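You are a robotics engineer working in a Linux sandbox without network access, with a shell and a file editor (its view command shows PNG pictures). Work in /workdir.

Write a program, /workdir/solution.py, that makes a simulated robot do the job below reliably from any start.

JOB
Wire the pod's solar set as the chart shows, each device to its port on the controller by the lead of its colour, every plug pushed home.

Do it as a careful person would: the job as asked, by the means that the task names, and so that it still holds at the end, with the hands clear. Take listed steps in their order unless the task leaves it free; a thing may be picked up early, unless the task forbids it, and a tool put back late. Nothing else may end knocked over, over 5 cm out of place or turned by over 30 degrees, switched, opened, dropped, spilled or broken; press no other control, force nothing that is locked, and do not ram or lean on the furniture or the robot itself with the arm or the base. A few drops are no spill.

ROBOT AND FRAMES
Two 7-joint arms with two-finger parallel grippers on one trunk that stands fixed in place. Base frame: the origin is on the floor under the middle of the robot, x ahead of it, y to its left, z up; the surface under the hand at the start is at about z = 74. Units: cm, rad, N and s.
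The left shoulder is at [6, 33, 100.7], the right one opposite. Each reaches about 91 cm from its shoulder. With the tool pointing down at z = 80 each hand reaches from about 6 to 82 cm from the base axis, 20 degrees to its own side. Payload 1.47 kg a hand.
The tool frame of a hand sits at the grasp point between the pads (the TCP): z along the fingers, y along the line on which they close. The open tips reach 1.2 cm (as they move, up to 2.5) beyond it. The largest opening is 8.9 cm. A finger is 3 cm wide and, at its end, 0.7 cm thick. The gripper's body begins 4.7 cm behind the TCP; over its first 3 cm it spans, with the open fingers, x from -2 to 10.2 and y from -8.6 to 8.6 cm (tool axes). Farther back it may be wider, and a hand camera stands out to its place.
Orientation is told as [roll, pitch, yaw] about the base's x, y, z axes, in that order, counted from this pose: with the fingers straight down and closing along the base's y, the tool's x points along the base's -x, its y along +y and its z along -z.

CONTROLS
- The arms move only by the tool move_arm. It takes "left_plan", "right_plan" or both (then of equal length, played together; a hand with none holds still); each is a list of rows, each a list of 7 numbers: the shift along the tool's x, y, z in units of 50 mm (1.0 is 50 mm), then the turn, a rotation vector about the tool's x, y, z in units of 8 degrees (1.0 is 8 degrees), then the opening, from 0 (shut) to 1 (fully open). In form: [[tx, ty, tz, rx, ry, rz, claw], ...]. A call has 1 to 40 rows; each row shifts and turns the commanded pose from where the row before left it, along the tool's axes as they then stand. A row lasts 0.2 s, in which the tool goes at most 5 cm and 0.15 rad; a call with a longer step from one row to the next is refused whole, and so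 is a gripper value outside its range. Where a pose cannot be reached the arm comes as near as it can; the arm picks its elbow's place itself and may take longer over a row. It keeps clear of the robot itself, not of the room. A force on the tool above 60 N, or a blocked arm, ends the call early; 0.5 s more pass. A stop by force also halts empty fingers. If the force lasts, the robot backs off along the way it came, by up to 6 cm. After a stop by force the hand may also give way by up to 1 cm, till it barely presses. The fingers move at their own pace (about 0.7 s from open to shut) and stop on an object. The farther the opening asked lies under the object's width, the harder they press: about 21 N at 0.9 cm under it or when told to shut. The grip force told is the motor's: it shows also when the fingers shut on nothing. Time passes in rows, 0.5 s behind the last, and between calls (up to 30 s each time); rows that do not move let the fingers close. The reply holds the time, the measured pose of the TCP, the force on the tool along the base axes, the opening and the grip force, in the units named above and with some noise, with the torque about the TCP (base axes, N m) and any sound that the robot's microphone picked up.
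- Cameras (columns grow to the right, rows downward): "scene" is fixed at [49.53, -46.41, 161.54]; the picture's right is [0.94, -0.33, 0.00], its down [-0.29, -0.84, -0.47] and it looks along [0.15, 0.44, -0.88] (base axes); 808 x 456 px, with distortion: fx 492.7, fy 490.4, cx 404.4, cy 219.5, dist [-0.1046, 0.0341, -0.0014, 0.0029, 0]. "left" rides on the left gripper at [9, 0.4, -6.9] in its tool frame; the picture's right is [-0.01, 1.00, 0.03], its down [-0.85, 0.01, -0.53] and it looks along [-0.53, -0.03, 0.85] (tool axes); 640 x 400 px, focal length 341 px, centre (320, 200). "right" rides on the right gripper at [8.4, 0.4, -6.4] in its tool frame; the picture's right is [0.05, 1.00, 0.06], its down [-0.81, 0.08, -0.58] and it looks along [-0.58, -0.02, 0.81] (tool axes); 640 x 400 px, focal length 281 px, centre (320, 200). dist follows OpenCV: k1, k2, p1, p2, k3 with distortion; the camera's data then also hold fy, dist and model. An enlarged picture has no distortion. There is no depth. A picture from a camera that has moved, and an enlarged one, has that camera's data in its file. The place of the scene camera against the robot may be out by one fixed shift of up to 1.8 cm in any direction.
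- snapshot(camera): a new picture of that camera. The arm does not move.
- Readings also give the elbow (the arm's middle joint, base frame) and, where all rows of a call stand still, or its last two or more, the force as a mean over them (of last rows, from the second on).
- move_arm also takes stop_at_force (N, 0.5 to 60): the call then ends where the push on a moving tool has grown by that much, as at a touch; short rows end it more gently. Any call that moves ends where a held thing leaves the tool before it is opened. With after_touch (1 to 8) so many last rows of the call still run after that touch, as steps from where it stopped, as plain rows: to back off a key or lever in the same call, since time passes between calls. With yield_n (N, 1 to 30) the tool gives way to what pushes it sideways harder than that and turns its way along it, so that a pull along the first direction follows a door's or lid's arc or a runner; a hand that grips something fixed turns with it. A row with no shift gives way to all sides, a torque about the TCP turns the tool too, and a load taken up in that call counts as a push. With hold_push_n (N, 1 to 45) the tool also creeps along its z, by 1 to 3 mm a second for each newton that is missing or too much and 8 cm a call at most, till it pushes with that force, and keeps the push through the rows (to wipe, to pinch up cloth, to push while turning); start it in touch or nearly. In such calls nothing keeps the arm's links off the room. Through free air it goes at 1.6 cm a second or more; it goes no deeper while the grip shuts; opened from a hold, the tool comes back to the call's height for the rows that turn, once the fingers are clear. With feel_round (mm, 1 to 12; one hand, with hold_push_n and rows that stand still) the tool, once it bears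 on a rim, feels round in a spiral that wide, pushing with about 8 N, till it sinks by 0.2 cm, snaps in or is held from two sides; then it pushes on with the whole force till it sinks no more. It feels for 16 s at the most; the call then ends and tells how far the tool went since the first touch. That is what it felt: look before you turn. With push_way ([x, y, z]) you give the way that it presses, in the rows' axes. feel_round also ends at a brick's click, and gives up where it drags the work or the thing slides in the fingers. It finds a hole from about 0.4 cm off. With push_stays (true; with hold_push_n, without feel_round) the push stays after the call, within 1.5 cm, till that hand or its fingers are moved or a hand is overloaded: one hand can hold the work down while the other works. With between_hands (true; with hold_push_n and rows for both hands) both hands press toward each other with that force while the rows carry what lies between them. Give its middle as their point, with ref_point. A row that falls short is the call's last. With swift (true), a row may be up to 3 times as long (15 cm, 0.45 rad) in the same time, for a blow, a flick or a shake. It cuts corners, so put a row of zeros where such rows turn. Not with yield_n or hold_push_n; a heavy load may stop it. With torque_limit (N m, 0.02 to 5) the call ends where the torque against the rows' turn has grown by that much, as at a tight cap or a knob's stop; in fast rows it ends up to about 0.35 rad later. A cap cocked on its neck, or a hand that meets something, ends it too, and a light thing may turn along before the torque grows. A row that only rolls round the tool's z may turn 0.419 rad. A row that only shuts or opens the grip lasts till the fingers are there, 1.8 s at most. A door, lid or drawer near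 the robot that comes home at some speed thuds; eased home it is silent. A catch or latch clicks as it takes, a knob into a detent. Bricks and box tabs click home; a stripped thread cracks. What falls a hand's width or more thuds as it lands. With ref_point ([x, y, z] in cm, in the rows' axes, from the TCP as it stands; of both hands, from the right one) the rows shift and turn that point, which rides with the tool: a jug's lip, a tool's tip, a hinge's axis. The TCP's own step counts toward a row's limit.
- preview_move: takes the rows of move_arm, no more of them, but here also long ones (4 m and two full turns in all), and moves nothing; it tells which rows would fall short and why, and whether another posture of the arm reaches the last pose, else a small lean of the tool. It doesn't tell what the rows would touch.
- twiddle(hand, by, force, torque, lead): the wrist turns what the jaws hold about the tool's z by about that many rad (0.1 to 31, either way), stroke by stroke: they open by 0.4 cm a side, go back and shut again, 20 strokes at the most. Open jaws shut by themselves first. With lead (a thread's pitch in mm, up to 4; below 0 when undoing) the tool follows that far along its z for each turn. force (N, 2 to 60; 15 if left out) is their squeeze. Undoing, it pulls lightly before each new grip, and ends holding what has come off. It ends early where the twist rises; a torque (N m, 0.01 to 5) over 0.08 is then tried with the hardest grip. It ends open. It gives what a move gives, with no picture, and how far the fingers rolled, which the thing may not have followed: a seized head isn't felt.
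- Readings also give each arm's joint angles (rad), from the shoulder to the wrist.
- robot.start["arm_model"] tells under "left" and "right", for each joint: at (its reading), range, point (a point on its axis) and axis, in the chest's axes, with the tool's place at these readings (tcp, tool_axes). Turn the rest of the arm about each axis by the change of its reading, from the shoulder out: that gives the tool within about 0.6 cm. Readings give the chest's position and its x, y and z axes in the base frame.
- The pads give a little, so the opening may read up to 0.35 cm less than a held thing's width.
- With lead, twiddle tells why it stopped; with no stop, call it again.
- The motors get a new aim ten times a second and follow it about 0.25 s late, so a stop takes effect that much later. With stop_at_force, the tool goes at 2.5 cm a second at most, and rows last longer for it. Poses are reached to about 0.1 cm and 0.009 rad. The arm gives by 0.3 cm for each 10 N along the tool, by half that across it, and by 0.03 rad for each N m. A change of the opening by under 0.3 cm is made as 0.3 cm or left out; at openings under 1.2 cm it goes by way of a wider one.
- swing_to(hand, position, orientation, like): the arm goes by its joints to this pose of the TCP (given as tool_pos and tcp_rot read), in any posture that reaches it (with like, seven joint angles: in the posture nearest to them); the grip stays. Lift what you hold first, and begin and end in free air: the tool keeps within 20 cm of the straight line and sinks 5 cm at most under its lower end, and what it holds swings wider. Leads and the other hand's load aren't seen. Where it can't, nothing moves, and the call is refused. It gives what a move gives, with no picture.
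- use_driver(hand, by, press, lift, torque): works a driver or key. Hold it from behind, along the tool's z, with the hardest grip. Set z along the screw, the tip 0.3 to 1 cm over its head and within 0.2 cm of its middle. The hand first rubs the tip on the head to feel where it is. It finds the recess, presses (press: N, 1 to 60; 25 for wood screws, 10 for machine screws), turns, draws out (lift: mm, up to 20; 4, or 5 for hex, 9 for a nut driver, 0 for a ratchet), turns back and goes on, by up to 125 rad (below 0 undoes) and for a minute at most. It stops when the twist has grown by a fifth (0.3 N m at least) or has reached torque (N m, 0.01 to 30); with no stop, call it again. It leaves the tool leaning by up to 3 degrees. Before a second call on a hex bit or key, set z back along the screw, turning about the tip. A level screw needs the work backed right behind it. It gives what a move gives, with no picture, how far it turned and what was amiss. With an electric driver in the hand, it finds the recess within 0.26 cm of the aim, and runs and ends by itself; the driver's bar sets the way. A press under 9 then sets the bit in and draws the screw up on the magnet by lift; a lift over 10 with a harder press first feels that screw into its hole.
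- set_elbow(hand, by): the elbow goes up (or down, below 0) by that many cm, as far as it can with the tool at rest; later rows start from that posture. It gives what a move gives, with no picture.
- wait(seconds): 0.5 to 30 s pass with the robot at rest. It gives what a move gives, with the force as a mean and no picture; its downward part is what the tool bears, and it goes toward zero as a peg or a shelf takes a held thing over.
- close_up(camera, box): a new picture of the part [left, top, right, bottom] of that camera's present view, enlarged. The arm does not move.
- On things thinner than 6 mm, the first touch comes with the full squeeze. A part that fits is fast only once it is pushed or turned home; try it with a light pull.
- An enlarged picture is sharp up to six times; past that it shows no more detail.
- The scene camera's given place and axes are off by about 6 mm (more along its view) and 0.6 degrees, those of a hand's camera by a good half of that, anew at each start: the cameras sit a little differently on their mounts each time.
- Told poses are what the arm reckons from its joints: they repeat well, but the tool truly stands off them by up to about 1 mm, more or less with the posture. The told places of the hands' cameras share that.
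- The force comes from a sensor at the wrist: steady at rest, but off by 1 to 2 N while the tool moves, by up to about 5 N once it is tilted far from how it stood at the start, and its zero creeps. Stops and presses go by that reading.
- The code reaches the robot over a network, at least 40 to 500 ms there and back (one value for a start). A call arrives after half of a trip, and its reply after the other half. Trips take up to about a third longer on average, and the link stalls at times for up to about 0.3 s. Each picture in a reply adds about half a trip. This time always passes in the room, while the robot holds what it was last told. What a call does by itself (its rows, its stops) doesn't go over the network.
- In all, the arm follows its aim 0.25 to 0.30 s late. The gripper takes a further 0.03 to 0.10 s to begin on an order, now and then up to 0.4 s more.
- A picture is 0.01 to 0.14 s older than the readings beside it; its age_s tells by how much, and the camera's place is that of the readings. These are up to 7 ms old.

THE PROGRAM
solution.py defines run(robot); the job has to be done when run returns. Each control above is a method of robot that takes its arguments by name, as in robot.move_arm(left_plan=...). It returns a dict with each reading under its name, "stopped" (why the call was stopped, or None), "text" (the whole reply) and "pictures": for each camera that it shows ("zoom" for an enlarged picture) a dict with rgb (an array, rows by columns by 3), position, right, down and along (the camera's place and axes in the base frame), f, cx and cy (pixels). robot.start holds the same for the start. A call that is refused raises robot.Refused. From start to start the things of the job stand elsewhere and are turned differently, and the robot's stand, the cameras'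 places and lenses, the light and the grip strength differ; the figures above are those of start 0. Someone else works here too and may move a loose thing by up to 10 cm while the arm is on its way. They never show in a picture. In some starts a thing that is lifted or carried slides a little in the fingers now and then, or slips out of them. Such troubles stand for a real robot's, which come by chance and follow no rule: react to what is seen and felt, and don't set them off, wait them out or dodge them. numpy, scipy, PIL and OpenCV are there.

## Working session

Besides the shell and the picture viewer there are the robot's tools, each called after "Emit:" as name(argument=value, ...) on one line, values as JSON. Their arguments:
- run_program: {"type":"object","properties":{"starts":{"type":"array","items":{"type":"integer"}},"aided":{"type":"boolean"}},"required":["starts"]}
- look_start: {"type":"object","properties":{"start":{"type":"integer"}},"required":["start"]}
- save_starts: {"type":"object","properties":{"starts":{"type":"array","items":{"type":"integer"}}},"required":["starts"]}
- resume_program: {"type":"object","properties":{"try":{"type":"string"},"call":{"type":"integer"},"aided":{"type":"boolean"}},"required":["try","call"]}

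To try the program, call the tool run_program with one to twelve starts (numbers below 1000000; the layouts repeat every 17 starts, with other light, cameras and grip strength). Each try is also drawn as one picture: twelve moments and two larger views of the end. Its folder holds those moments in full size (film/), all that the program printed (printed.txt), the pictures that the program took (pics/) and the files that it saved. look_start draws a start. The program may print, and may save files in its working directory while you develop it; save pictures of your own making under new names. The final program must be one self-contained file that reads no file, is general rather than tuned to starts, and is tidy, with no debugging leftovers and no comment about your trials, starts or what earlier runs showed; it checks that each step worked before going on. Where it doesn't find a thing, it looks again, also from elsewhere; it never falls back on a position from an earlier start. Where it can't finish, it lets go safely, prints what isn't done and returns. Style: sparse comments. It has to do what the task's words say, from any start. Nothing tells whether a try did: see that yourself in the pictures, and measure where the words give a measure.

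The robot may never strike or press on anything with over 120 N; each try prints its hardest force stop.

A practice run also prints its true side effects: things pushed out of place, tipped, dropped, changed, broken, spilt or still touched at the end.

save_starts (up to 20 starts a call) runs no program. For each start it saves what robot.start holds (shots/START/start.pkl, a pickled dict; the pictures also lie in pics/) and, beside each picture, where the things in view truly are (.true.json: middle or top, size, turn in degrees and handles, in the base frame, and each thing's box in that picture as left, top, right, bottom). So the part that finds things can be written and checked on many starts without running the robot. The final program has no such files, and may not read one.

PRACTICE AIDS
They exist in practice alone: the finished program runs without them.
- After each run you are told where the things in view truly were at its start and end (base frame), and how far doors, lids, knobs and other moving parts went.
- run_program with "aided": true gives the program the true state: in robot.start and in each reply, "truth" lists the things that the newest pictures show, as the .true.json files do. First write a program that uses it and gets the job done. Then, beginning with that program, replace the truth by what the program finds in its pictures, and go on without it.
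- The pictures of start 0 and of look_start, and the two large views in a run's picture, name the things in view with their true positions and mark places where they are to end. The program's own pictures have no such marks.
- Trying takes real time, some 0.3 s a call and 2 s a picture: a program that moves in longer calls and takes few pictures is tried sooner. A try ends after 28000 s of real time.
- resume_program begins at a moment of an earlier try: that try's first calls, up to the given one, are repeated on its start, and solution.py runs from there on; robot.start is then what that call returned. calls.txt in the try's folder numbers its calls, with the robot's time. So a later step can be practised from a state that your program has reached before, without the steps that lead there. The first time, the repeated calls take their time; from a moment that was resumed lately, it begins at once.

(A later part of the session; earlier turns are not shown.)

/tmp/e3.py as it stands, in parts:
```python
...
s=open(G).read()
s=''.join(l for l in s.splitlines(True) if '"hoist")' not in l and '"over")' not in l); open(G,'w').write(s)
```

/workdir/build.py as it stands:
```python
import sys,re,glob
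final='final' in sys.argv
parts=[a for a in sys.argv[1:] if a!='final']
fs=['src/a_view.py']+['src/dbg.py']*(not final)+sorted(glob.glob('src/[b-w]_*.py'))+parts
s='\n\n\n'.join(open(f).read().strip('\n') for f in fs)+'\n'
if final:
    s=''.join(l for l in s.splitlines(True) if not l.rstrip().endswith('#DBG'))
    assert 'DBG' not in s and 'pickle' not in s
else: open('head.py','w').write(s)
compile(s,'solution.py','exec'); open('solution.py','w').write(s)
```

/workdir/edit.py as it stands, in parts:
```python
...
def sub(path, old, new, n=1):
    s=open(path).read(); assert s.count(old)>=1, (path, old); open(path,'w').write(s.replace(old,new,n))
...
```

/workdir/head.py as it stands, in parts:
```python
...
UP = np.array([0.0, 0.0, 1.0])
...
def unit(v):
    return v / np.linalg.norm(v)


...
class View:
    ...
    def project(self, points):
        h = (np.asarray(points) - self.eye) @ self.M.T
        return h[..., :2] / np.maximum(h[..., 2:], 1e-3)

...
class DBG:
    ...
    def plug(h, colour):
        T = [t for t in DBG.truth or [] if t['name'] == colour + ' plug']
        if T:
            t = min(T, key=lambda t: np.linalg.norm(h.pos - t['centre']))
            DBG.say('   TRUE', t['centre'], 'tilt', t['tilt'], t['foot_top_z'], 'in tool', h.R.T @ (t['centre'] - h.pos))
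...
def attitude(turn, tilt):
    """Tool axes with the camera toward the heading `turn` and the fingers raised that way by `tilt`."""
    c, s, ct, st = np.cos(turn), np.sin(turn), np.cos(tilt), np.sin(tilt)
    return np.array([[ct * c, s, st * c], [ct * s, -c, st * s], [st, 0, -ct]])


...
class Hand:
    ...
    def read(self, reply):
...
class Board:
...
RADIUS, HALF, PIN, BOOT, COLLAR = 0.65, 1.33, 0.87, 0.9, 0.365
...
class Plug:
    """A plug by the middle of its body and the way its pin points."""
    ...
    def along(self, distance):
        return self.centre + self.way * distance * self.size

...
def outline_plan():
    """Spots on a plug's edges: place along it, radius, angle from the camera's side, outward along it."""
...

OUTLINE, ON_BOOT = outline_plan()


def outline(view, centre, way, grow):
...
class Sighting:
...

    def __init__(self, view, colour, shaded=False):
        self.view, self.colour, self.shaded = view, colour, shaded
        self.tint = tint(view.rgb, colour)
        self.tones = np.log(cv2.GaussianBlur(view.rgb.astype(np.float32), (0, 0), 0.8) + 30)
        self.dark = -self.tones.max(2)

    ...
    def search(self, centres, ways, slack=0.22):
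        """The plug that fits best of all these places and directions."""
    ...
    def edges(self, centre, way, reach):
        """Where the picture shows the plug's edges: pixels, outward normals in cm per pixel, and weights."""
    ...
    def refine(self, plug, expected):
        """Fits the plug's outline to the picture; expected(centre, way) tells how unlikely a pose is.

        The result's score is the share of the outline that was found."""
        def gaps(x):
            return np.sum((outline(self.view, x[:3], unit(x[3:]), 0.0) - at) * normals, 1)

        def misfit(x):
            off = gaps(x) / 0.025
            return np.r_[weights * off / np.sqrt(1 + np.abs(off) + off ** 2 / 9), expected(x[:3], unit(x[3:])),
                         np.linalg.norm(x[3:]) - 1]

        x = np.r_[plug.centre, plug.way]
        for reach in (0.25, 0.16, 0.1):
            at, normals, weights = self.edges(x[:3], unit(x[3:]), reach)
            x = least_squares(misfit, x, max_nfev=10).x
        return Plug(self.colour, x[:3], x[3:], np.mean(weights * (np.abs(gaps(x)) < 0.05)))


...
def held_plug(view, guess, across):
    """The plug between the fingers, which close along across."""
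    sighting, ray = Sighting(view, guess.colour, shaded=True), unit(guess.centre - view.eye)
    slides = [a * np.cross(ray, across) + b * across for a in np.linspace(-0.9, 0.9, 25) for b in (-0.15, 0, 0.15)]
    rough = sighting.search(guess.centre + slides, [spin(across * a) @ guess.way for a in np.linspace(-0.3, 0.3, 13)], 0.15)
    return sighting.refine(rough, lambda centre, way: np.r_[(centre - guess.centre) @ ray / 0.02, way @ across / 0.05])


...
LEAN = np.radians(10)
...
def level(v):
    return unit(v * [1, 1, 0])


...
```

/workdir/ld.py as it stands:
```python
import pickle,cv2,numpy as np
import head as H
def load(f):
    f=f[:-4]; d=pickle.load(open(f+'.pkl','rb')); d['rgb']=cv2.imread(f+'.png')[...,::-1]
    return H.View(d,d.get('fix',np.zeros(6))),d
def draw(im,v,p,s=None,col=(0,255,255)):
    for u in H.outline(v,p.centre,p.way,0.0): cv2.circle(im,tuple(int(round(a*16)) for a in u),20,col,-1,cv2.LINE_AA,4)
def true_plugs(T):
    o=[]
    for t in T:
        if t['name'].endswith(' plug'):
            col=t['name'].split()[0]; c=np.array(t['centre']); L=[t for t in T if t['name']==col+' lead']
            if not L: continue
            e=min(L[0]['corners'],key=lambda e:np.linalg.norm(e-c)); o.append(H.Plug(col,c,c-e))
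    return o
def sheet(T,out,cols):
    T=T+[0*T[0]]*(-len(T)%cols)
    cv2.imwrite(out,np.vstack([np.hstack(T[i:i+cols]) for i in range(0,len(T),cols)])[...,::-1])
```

View /workdir/v/a.png

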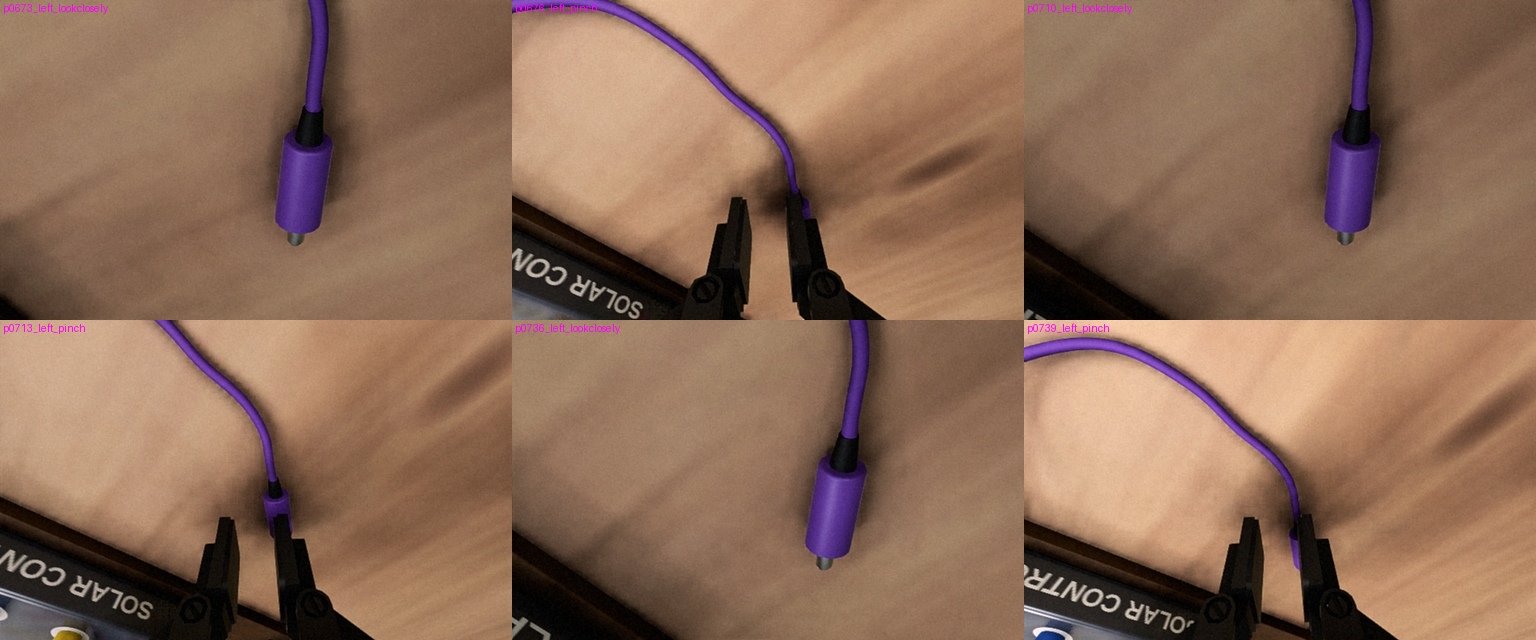

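```bash
cd /workdir && K="HELD|CONTACT|DONE|SETBACK|ANEW|STAND|heard" ./sm 020_start152 0 900 | cut -c1-120 | head -90
```

```text
[62] HELD 0.78 [-0.46 0. 2.29] [-0.01 0.12 -0.02] [-0.01 0.05 -0.09] hole None
[64] CONTACT [0. 0.03 -0.15] [-1.5 -0.4 3.1]
[69] HELD 0.72 [-0.46 0. 2.29] [-0.01 0.16 -0.02] [-0.01 0.05 -0.09] hole None
[71] CONTACT [-0. -0.06 -0.13] [-3.3 -0.6 5.9]
[76] HELD 0.82 [-0.46 0. 2.29] [-0.01 0.14 -0.02] [-0.01 0.05 -0.09] hole None
[78] CONTACT [0.11 -0.24 -0.25] [-1.3 -1.9 3. ]
[86] STAND 8 0.98 gap 0.44 [-0.01 0. -1. ]
[93] > heard: snap
[98] STAND 8 0.96 gap 0.06 [-0. 0.02 -1. ]
[98] DONE blue 8
[118] HELD 0.87 [-0.42 0. 2.31] [-0.08 0.04 -0.09] [-0.01 -0.01 -0.06] hole [-0.01 0.02 0. ]
[120] CONTACT [0.02 0.01 -0.22] [1.4 0.1 2.9]
[125] > heard: snap
[129] STAND 2 1.00 gap 0.11 [-0.01 0. -1. ]
[140] STAND 2 1.00 gap 0.10 [0.01 0. -1. ]
[140] DONE blue 2
[163] HELD 0.96 [-0.45 0. 2.22] [0. 0.13 0.01] [-0. -0. -0.01] hole None
[165] CONTACT [0.01 -0.13 -0.18] [-1.8 -1.2 4. ]
[169] > heard: snap
[173] STAND 5 0.98 gap 0.10 [-0.03 -0.02 -1. ]
[182] STAND 5 0.98 gap 0.07 [-0.04 0.01 -1. ]
[182] DONE yellow 5
[202] HELD 0.85 [-0.42 0. 2.2 ] [0.04 0.04 0.05] [-0. -0. -0.] hole [0.01 0.03 0. ]
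[204] CONTACT [0.03 0.02 -0.21] [-1.6 0.6 3.6]
[212] STAND 1 1.00 gap 0.46 [0.01 0. -1. ]
[220] > heard: snap
[224] STAND 1 1.00 gap 0.07 [0.03 0.04 -1. ]
[224] DONE yellow 1
[246] HELD 0.77 [-0.45 -0. 2.27] [-0.1 0.15 -0.13] [0. 0.04 0.02] hole None
[248] CONTACT [0.06 -0.09 -0.3 ] [-0.8 -0.2 2.9]
[254] HELD 0.79 [-0.45 -0. 2.27] [-0.05 0.18 -0.07] [0.01 0.05 0.03] hole None
[256] CONTACT [0.04 -0.04 -0.22] [-1.2 -0.3 3. ]
[261] HELD 0.80 [-0.45 -0. 2.27] [-0.07 0.16 -0.09] [0. 0.04 0.02] hole None
[263] CONTACT [0.07 -0.07 -0.23] [-0.3 -0.5 2.6]
[273] SETBACK the plug wouldn't go in
[305] HELD 0.69 [-0.51 0. 1.95] [-0.06 0.14 -0.08] [-0.01 0.06 -0.07] hole None
[307] CONTACT [0.02 -0.03 -0.04] [-4.4 -0.2 8.1]
[309] HELD 0.73 [-0.51 0. 1.95] [-0.07 0.17 -0.09] [-0.01 0.06 -0.09] hole None
[311] CONTACT [0.06 -0.07 0. ] [-0.8 0.4 5.1]
[313] HELD 0.72 [-0.51 0. 1.95] [-0.05 0.17 -0.07] [-0.01 0.06 -0.07] hole None
[315] CONTACT [0.03 -0.02 -0.02] [-3.1 -0.1 6. ]
[324] SETBACK the plug wouldn't go in
[359] HELD 0.73 [-0.49 0. 2.27] [0.01 0.12 0. ] [-0. 0.05 -0.02] hole None
[361] CONTACT [0.07 0.04 -0.21] [0. 0. 3.]
[366] HELD 0.79 [-0.49 0. 2.27] [0.03 0.16 0.02] [-0. 0.05 -0.02] hole None
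[368] CONTACT [-0.05 -0.06 -0.22] [-2.2 0.3 3.3]
[373] HELD 0.81 [-0.49 0. 2.27] [0.04 0.15 0.04] [-0. 0.05 -0.02] hole None
[375] CONTACT [0.07 0.03 -0.18] [0. -0.1 3.4]
[386] SETBACK the plug wouldn't go in
[407] HELD 0.79 [-0.35 0. 2.31] [0.01 0.13 -0. ] [-0. 0.05 -0.01] hole None
[409] CONTACT [0.05 -0.06 -0.25] [-1.4 -1.5 3.3]
[417] STAND 9 0.98 gap 0.49 [0.01 -0.01 -1. ]
[424] > heard: snap
[429] STAND 9 0.98 gap 0.09 [-0.03 0.01 -1. ]
[429] DONE green 9
[459] HELD 0.74 [-0.52 -0. 2.27] [-0.04 0.15 -0.06] [-0.01 0.06 -0.07] hole None
[461] CONTACT [0.08 -0.2 -0.34] [-0.9 -2.7 2.3]
[470] STAND 3 1.00 gap 0.38 [-0.01 -0.01 -1. ]
[478] > heard: snap
[482] STAND 3 1.00 gap 0.05 [-0.07 0. -1. ]
[482] DONE green 3
[519] HELD 0.83 [-0.45 0. 2.34] [0.01 0.12 0.01] [-0. 0. -0.02] hole [0.02 0.07 0. ]
[521] CONTACT [-0.01 -0.11 -0.22] [-1.5 -1.2 4.5]
[529] STAND 6 0.96 gap 0.47 [-0.02 -0.01 -1. ]
[536] > heard: snap
[541] STAND 6 0.99 gap 0.07 [-0.01 0.04 -1. ]
[541] DONE red 6
[560] HELD 0.73 [-0.33 -0. 2.32] [-0.02 0.13 -0.03] [-0. 0.05 -0.01] hole None
[562] CONTACT [0.04 -0.06 -0.18] [-1.6 -2. 3.6]
[568] > heard: snap
[572] STAND 0 1.00 gap -0.07 [-0. 0. -1.]
[583] STAND 0 1.00 gap 0.03 [-0. 0. -1.]
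[583] DONE red 0
[605] HELD 0.78 [-0.41 0. 2.19] [0.03 0.16 0.02] [-0. 0.04 -0.04] hole None
[607] CONTACT [0.05 -0.05 -0.17] [-2.9 -0.6 5.7]
[612] HELD 0.82 [-0.41 0. 2.19] [0.03 0.15 0.02] [-0.01 0.05 -0.06] hole None
[614] CONTACT [0.04 -0.03 -0.1 ] [-2.8 -1. 5.6]
[619] HELD 0.80 [-0.41 0. 2.19] [0.03 0.18 0.02] [-0.01 0.05 -0.06] hole None
[621] CONTACT [0.07 -0. -0.13] [-0.8 -0.7 4.7]
[632] SETBACK the plug wouldn't go in
[668] SETBACK something lies under the fingers
[701] HELD 0.79 [-0.49 0. 2.3 ] [-0.02 0.15 -0.04] [-0.01 0.05 -0.07] hole None
[703] CONTACT [-0.02 -0.02 -0.19] [-2.5 -1.8 5.9]
[707] > heard: snap
[711] STAND 7 0.98 gap 0.05 [0. 0. -1.]
[721] STAND 7 0.98 gap -0.01 [0. 0. -1.]
[721] DONE purple 7
[740] HELD 0.77 [-0.42 -0. 2.24] [0.01 0.12 -0. ] [-0. 0.05 -0.01] hole None
[742] CONTACT [0.06 -0.02 -0.24] [-1.7 -1. 3.8]
[747] > heard: snap
```

```bash
cd /workdir && cat t_held.py; grep -m1 -A4 "sockets" runs/020_start152/log.txt
```

```text
from ld import *; import glob,time
from head import *
R='runs/008_start11/'; cols='red red purple purple green green blue blue yellow yellow'.split()
T=[];T2=[]
for c,a,b in zip(cols,sorted(glob.glob(R+'*_held.png')),sorted(glob.glob(R+'*_out.png'))):
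    (va,da),(vb,db)=load(a),load(b)
    tp=min([p for p in true_plugs(da['truth']) if p.colour==c],key=lambda p:np.linalg.norm(p.centre-da['tool'][0]))
    pos,Rm=da['tool']; c0=pos+Rm@[-.43,0,2.47]
    sa,sb=Sighting(va,c,True),Sighting(vb,c)
    p=sa.search([c0+a*UP+b*Rm[:,1] for a in np.arange(-1.2,1.21,.1) for b in(-.1,0,.1)],[spin(Rm[:,1]*t)@-UP for t in np.arange(-.3,.31,.05)],0.15)
    q,s=refine([sa],p,lambda c,w:np.r_[Rm.T@(c-c0)/[.5,.3,.1],(w+UP)/.3])
    tq=min([p for p in true_plugs(db['truth']) if p.colour==c],key=lambda p:np.linalg.norm(p.centre-da['tool'][0]))
    r,s2=refine([sb],Plug(c,tq.centre,-UP),lambda c,w:np.r_[(c-tq.centre)/[.05,.05,1],(w+UP)/.05])
    print(c,'%.2f'%p.score,'| %.2f %.3f'%(q.score,s),Rm.T@(q.centre-tp.centre),Rm.T@(q.centre-pos),Rm.T@(q.way+UP),'| %.2f %.3f'%(r.score,s2),r.centre-tq.centre,r.way)
    im=va.rgb.copy(); draw(im,va,q,s); T.append(im[40:340,225:415]); im=vb.rgb.copy(); draw(im,vb,r,s2); T2.append(im[40:340,225:415])
sheet(T+T2,'v/b.png',10)
[40] sockets [10  8  8  9  9  3  8  9  5  2] [[ 64.2   64.28  64.35  64.44  64.51  63.81  64.06  64.83  64.93  65.2 ]
 [ 10.28   6.08   1.89  -2.3   -6.47  38.    22.41 -15.61 -25.3  -35.07]
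 [ 78.78  78.78  78.79  78.79  78.8   78.69  78.78  78.78  78.8   78.8 ]] [ 0.3  -0.02  0.37  0.01  0.   -0.01] [-0.21  0.08 -0.    0.    0.   -0.  ]
[41] swing R [48.4  -2.36 98.83] [ 1. 86.] F [-0.1  0.5  0.2] w 2.08 0.0 t 56.7 q [ 0.68  0.01  0.28  2.5  -2.06  1.16  2.59]
[42] CHART ['red', 'yellow', 'blue', 'green', 'purple'] [1 0 3 4 2] [[0.57 0.94 0.64 0.69 0.59]
```

```bash
cd /workdir && cat > t_held.py <<'E'
import head,sys,pickle,cv2,glob,re,numpy as np,ld
from head import *
vec=lambda s:np.array([float(v) for v in s.split()])
def cases(d):
    S=pickle.load(open(d+'/sockets.pkl','rb')); b=Board(S)
    for l in open(d+'/log.txt'):
        if 'CLOSE' in l: col=l.split()[2]; w=vec(re.findall(r'\[(.*?)\]',l)[2])
        if 'PLAN' in l: k=int(l.split()[3])
        if 'HELD' in l:
            v=re.findall(r'\[(.*?)\]',l); f=glob.glob(d+'/p%04d_*lineup.png'%int(v[0]))[0]
            view,D=ld.load(f); pos,R=D['tool']; Plug.size=b.size
            yield int(v[0]),view,D,Plug(col,pos+R@vec(v[1]),R@[-np.cos(LEAN),0,np.sin(LEAN)]),S[k]
if __name__=='__main__':
    T=[]
    for n,view,D,guess,socket in cases('runs/'+sys.argv[1]):
        if str(n) in sys.argv[2:]:
            R=D['tool'][1]; p=held_plug(view,guess,R[:,1])
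            im=(255*(view.rgb/255)**0.6).astype(np.uint8); ld.draw(im,view,p)
            cv2.circle(im,tuple(int(a) for a in view.project(socket)),3,(255,0,255),-1)
            print(n,'%.2f'%p.score,R.T@(p.centre-guess.centre),R.T@(p.way+UP))
            u=int(view.project(p.centre)[0]); T.append(cv2.resize(im[:,u-125:u+125],None,fx=1.5,fy=1.5))
    ld.sheet(T,'v/a.png',4)
E
python3 t_held.py 020_start152 62 118 163 246 305 359 560 605
```

```text
62 0.83 [-0.01  0.12 -0.02] [-0.01  0.05 -0.09]
118 0.85 [-0.08  0.04 -0.09] [-0.01 -0.02 -0.06]
163 0.93 [0.01 0.13 0.01] [-0.   -0.   -0.01]
246 0.79 [-0.09  0.16 -0.12] [0.01 0.04 0.03]
305 0.74 [-0.05  0.14 -0.07] [-0.01  0.06 -0.06]
359 0.75 [0.02 0.12 0.01] [-0.    0.05 -0.02]
560 0.72 [-0.01  0.13 -0.03] [-0.    0.05 -0.01]
605 0.83 [0.03 0.16 0.03] [-0.    0.04 -0.04]
```

View /workdir/v/a.png

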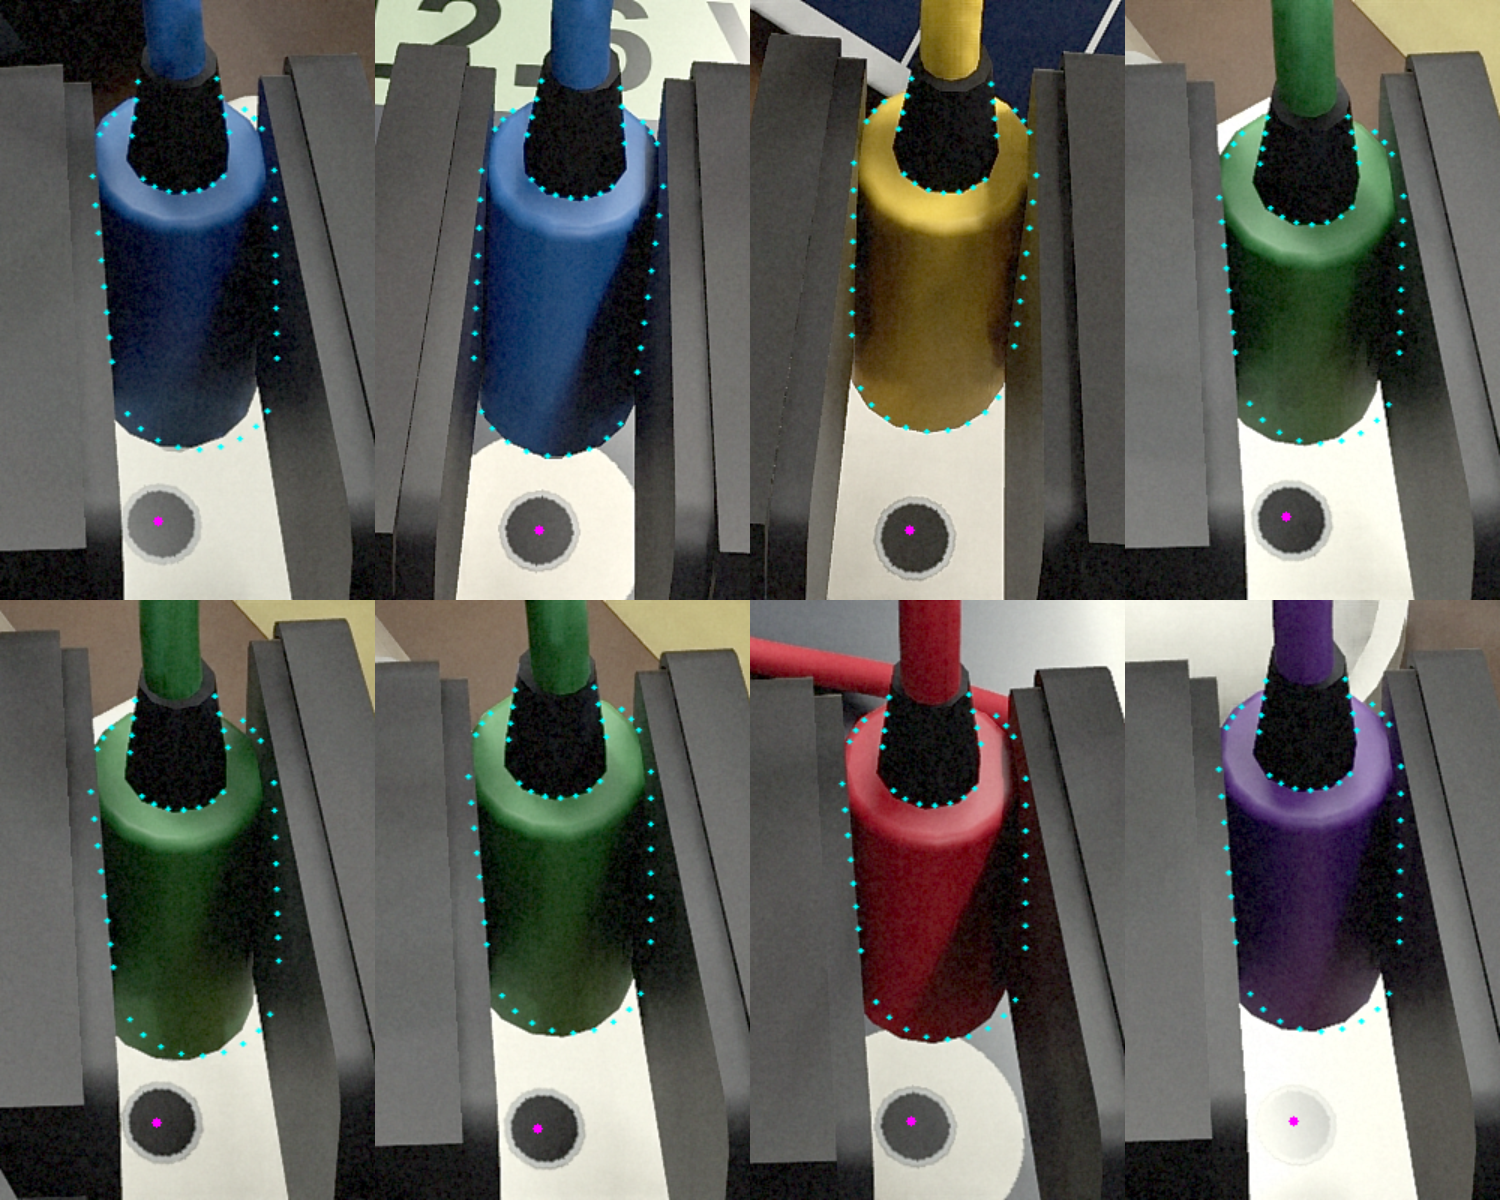

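```bash
cd /workdir && cp head.py old_head.py && cat > /tmp/e4.py <<'E'
import sys; sys.path.insert(0,'/workdir')
from edit import *
P='src/e_plug.py'
sub(P,'''OUTLINE, ON_BOOT = outline_plan()
''','''OUTLINE, ON_BOOT = outline_plan()
ON_FLANK = ~ON_BOOT & (OUTLINE[3] == 0)
''')
sub(P,'''colour, shaded=False):
        self.view, self.colour, self.shaded = view, colour, shaded''','''colour, held=False):
        self.view, self.colour, self.held = view, colour, held''')
sub(P,'self.shaded','self.held',9)
sub(P,'''        x = np.r_[plug.centre, plug.way]
''','''        # The fingers hide a held plug's flanks.
        x, shown = np.r_[plug.centre, plug.way], ~(ON_FLANK & self.held)
''')
sub(P,'''            at, normals, weights = self.edges(x[:3], unit(x[3:]), reach)
''','''            at, normals, weights = self.edges(x[:3], unit(x[3:]), reach)
            weights *= shown
''')
sub(P,'np.mean(weights * (np.abs(gaps(x)) < 0.05))','weights @ (np.abs(gaps(x)) < 0.05) / shown.sum()')
sub(P,'way @ across / 0.05','way @ across / 0.005')
E
python3 /tmp/e4.py && python3 build.py && cat > t_held2.py <<'E'
import head,old_head,sys,glob,re,numpy as np
from multiprocessing import Pool
from head import *
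from t_held import cases,vec
def one(d):
    L=open(d+'/log.txt').read().split('\n'); out=[]
    for n,view,D,guess,socket in cases(d):
        pos,R=D['tool']; old_head.Plug.size=Plug.size
        i=next(i for i,l in enumerate(L) if l.startswith('[%d] HELD'%n))
        j=next(j for j in range(i+1,len(L)) if re.search('HELD|STAND|SETBACK',L[j]))
        r=[]
        for mod in (old_head,head):
            p=mod.held_plug(view,guess,R[:,1]); tip=R.T@(p.along(HALF+PIN)-pos); e=[np.nan]*2
            if 'STAND' in L[j]:
                m=[m for m in (re.match(r'\[\d+\] +[LR] \[(.*?)\] \[(.*?)\]',x) for x in L[i:j]) if m][-3]
                R2=attitude(*np.radians(vec(m[2]))); off=vec(m[1])+R2@tip-socket; e=[off@level(R2[:,2]),off@R2[:,1]]
            r+=[p.score,tip[1],*e,(R.T@p.way)[2]]
        out.append((d[5:],n,D['cam'],*r))
    return out
if __name__=='__main__':
    with Pool(8) as P: O=sum(P.map(one,sorted(glob.glob('runs/01[69]_*')+glob.glob('runs/020_*'))),[])
    A=np.array([o[3:] for o in O]); G=np.array([o[0]+o[2] for o in O])
    np.set_printoptions(precision=3)
    for name,a in (('old',A[:,:5]),('new',A[:,5:])):
        print(name,'score',np.percentile(a[:,0],[0,1,5,50]),'tip y',np.percentile(a[:,1],[0,5,50,95,100]),'within sd',np.mean([a[G==g,1].std() for g in set(G)]).round(3))
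        print('   ahead',np.nanpercentile(a[:,2],[0,5,50,95,100]),np.nanstd(a[:,2]).round(3),'across',np.nanpercentile(a[:,3],[0,5,50,95,100]),np.nanstd(a[:,3]).round(3))
    for o in sorted(O,key=lambda o:o[8])[:6]+sorted(O,key=lambda o:-abs(o[7]-o[12]))[:6]: print(o[:3],np.array(o[3:]))
E
python3 t_held2.py
```

```text
multiprocessing.pool.RemoteTraceback: 
"""
Traceback (most recent call last):
  File "/workdir/t_held2.py", line 13, in one
    p=mod.held_plug(view,guess,R[:,1]); tip=R.T@(p.along(HALF+PIN)-pos); e=[np.nan]*2
  File "/workdir/head.py", line 666, in held_plug
    sighting, ray = Sighting(view, guess.colour, shaded=True), unit(guess.centre - view.eye)
                    ~~~~~~~~^^^^^^^^^^^^^^^^^^^^^^^^^^^^^^^^^
TypeError: Sighting.__init__() got an unexpected keyword argument 'shaded'
"""

The above exception was the direct cause of the following exception:

Traceback (most recent call last):
  File "/workdir/t_held2.py", line 21, in <module>
    with Pool(8) as P: O=sum(P.map(one,sorted(glob.glob('runs/01[69]_*')+glob.glob('runs/020_*'))),[])
                             ~~~~~^^^^^^^^^^^^^^^^^^^^^^^^^^^^^^^^^^^^^^^^^^^^^^^^^^^^^^^^^^^^^^^^
TypeError: Sighting.__init__() got an unexpected keyword argument 'shaded'
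```

```bash
cd /workdir && sed -i 's/shaded=True/held=True/' src/e_plug.py && python3 build.py && time python3 t_held2.py
```

```text
old score [0.609 0.66  0.725 0.856] tip y [-0.337 -0.062  0.057  0.253  0.328] within sd 0.04
   ahead [-0.246 -0.075  0.023  0.105  0.189] 0.059 across [-9.17  -0.058  0.049  0.19   0.292] 0.488
new score [0.876 0.899 0.924 1.   ] tip y [-0.116 -0.035  0.032  0.119  0.17 ] within sd 0.014
   ahead [-0.253 -0.077  0.021  0.105  0.18 ] 0.059 across [-9.292 -0.032  0.026  0.092  0.14 ] 0.489
('016_start109', 352, 'left') [0.671 0.27  0.15  0.284 0.179 0.876 0.029 0.117 0.043 0.17 ]
('016_start109', 345, 'left') [ 0.697  0.243    nan    nan  0.173  0.878 -0.002    nan    nan  0.171]
('016_start112', 287, 'left') [ 0.74   0.064  0.189  0.136  0.095  0.896 -0.031  0.18   0.042  0.092]
('019_start121', 66, 'right') [ 0.792 -0.046  0.026 -0.032  0.143  0.898  0.06   0.023  0.074  0.141]
('016_start116', 66, 'right') [ 0.893  0.035 -0.089  0.011  0.031  0.899  0.053 -0.092  0.029  0.031]
('016_start109', 384, 'left') [0.658 0.256 0.051 0.292 0.17  0.9   0.005 0.081 0.041 0.18 ]
('020_start142', 226, 'right') [0.866 0.276   nan   nan 0.046 1.    0.055   nan   nan 0.076]
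('020_start142', 230, 'right') [0.826 0.22    nan   nan 0.059 0.967 0.036   nan   nan 0.077]
('020_start152', 701, 'right') [ 0.788  0.258 -0.049  0.245  0.103  0.967  0.054  0.003  0.041  0.12 ]
('020_start152', 309, 'right') [0.722 0.302   nan   nan 0.088 0.967 0.061   nan   nan 0.102]
('020_start142', 234, 'right') [ 0.826  0.245 -0.155  0.214  0.064  0.967  0.053 -0.115  0.022  0.077]
('020_start152', 612, 'right') [0.822 0.261   nan   nan 0.113 0.933 0.062   nan   nan 0.126]
real	0m31.962s
user	0m54.570s
sys	0m5.389s
```

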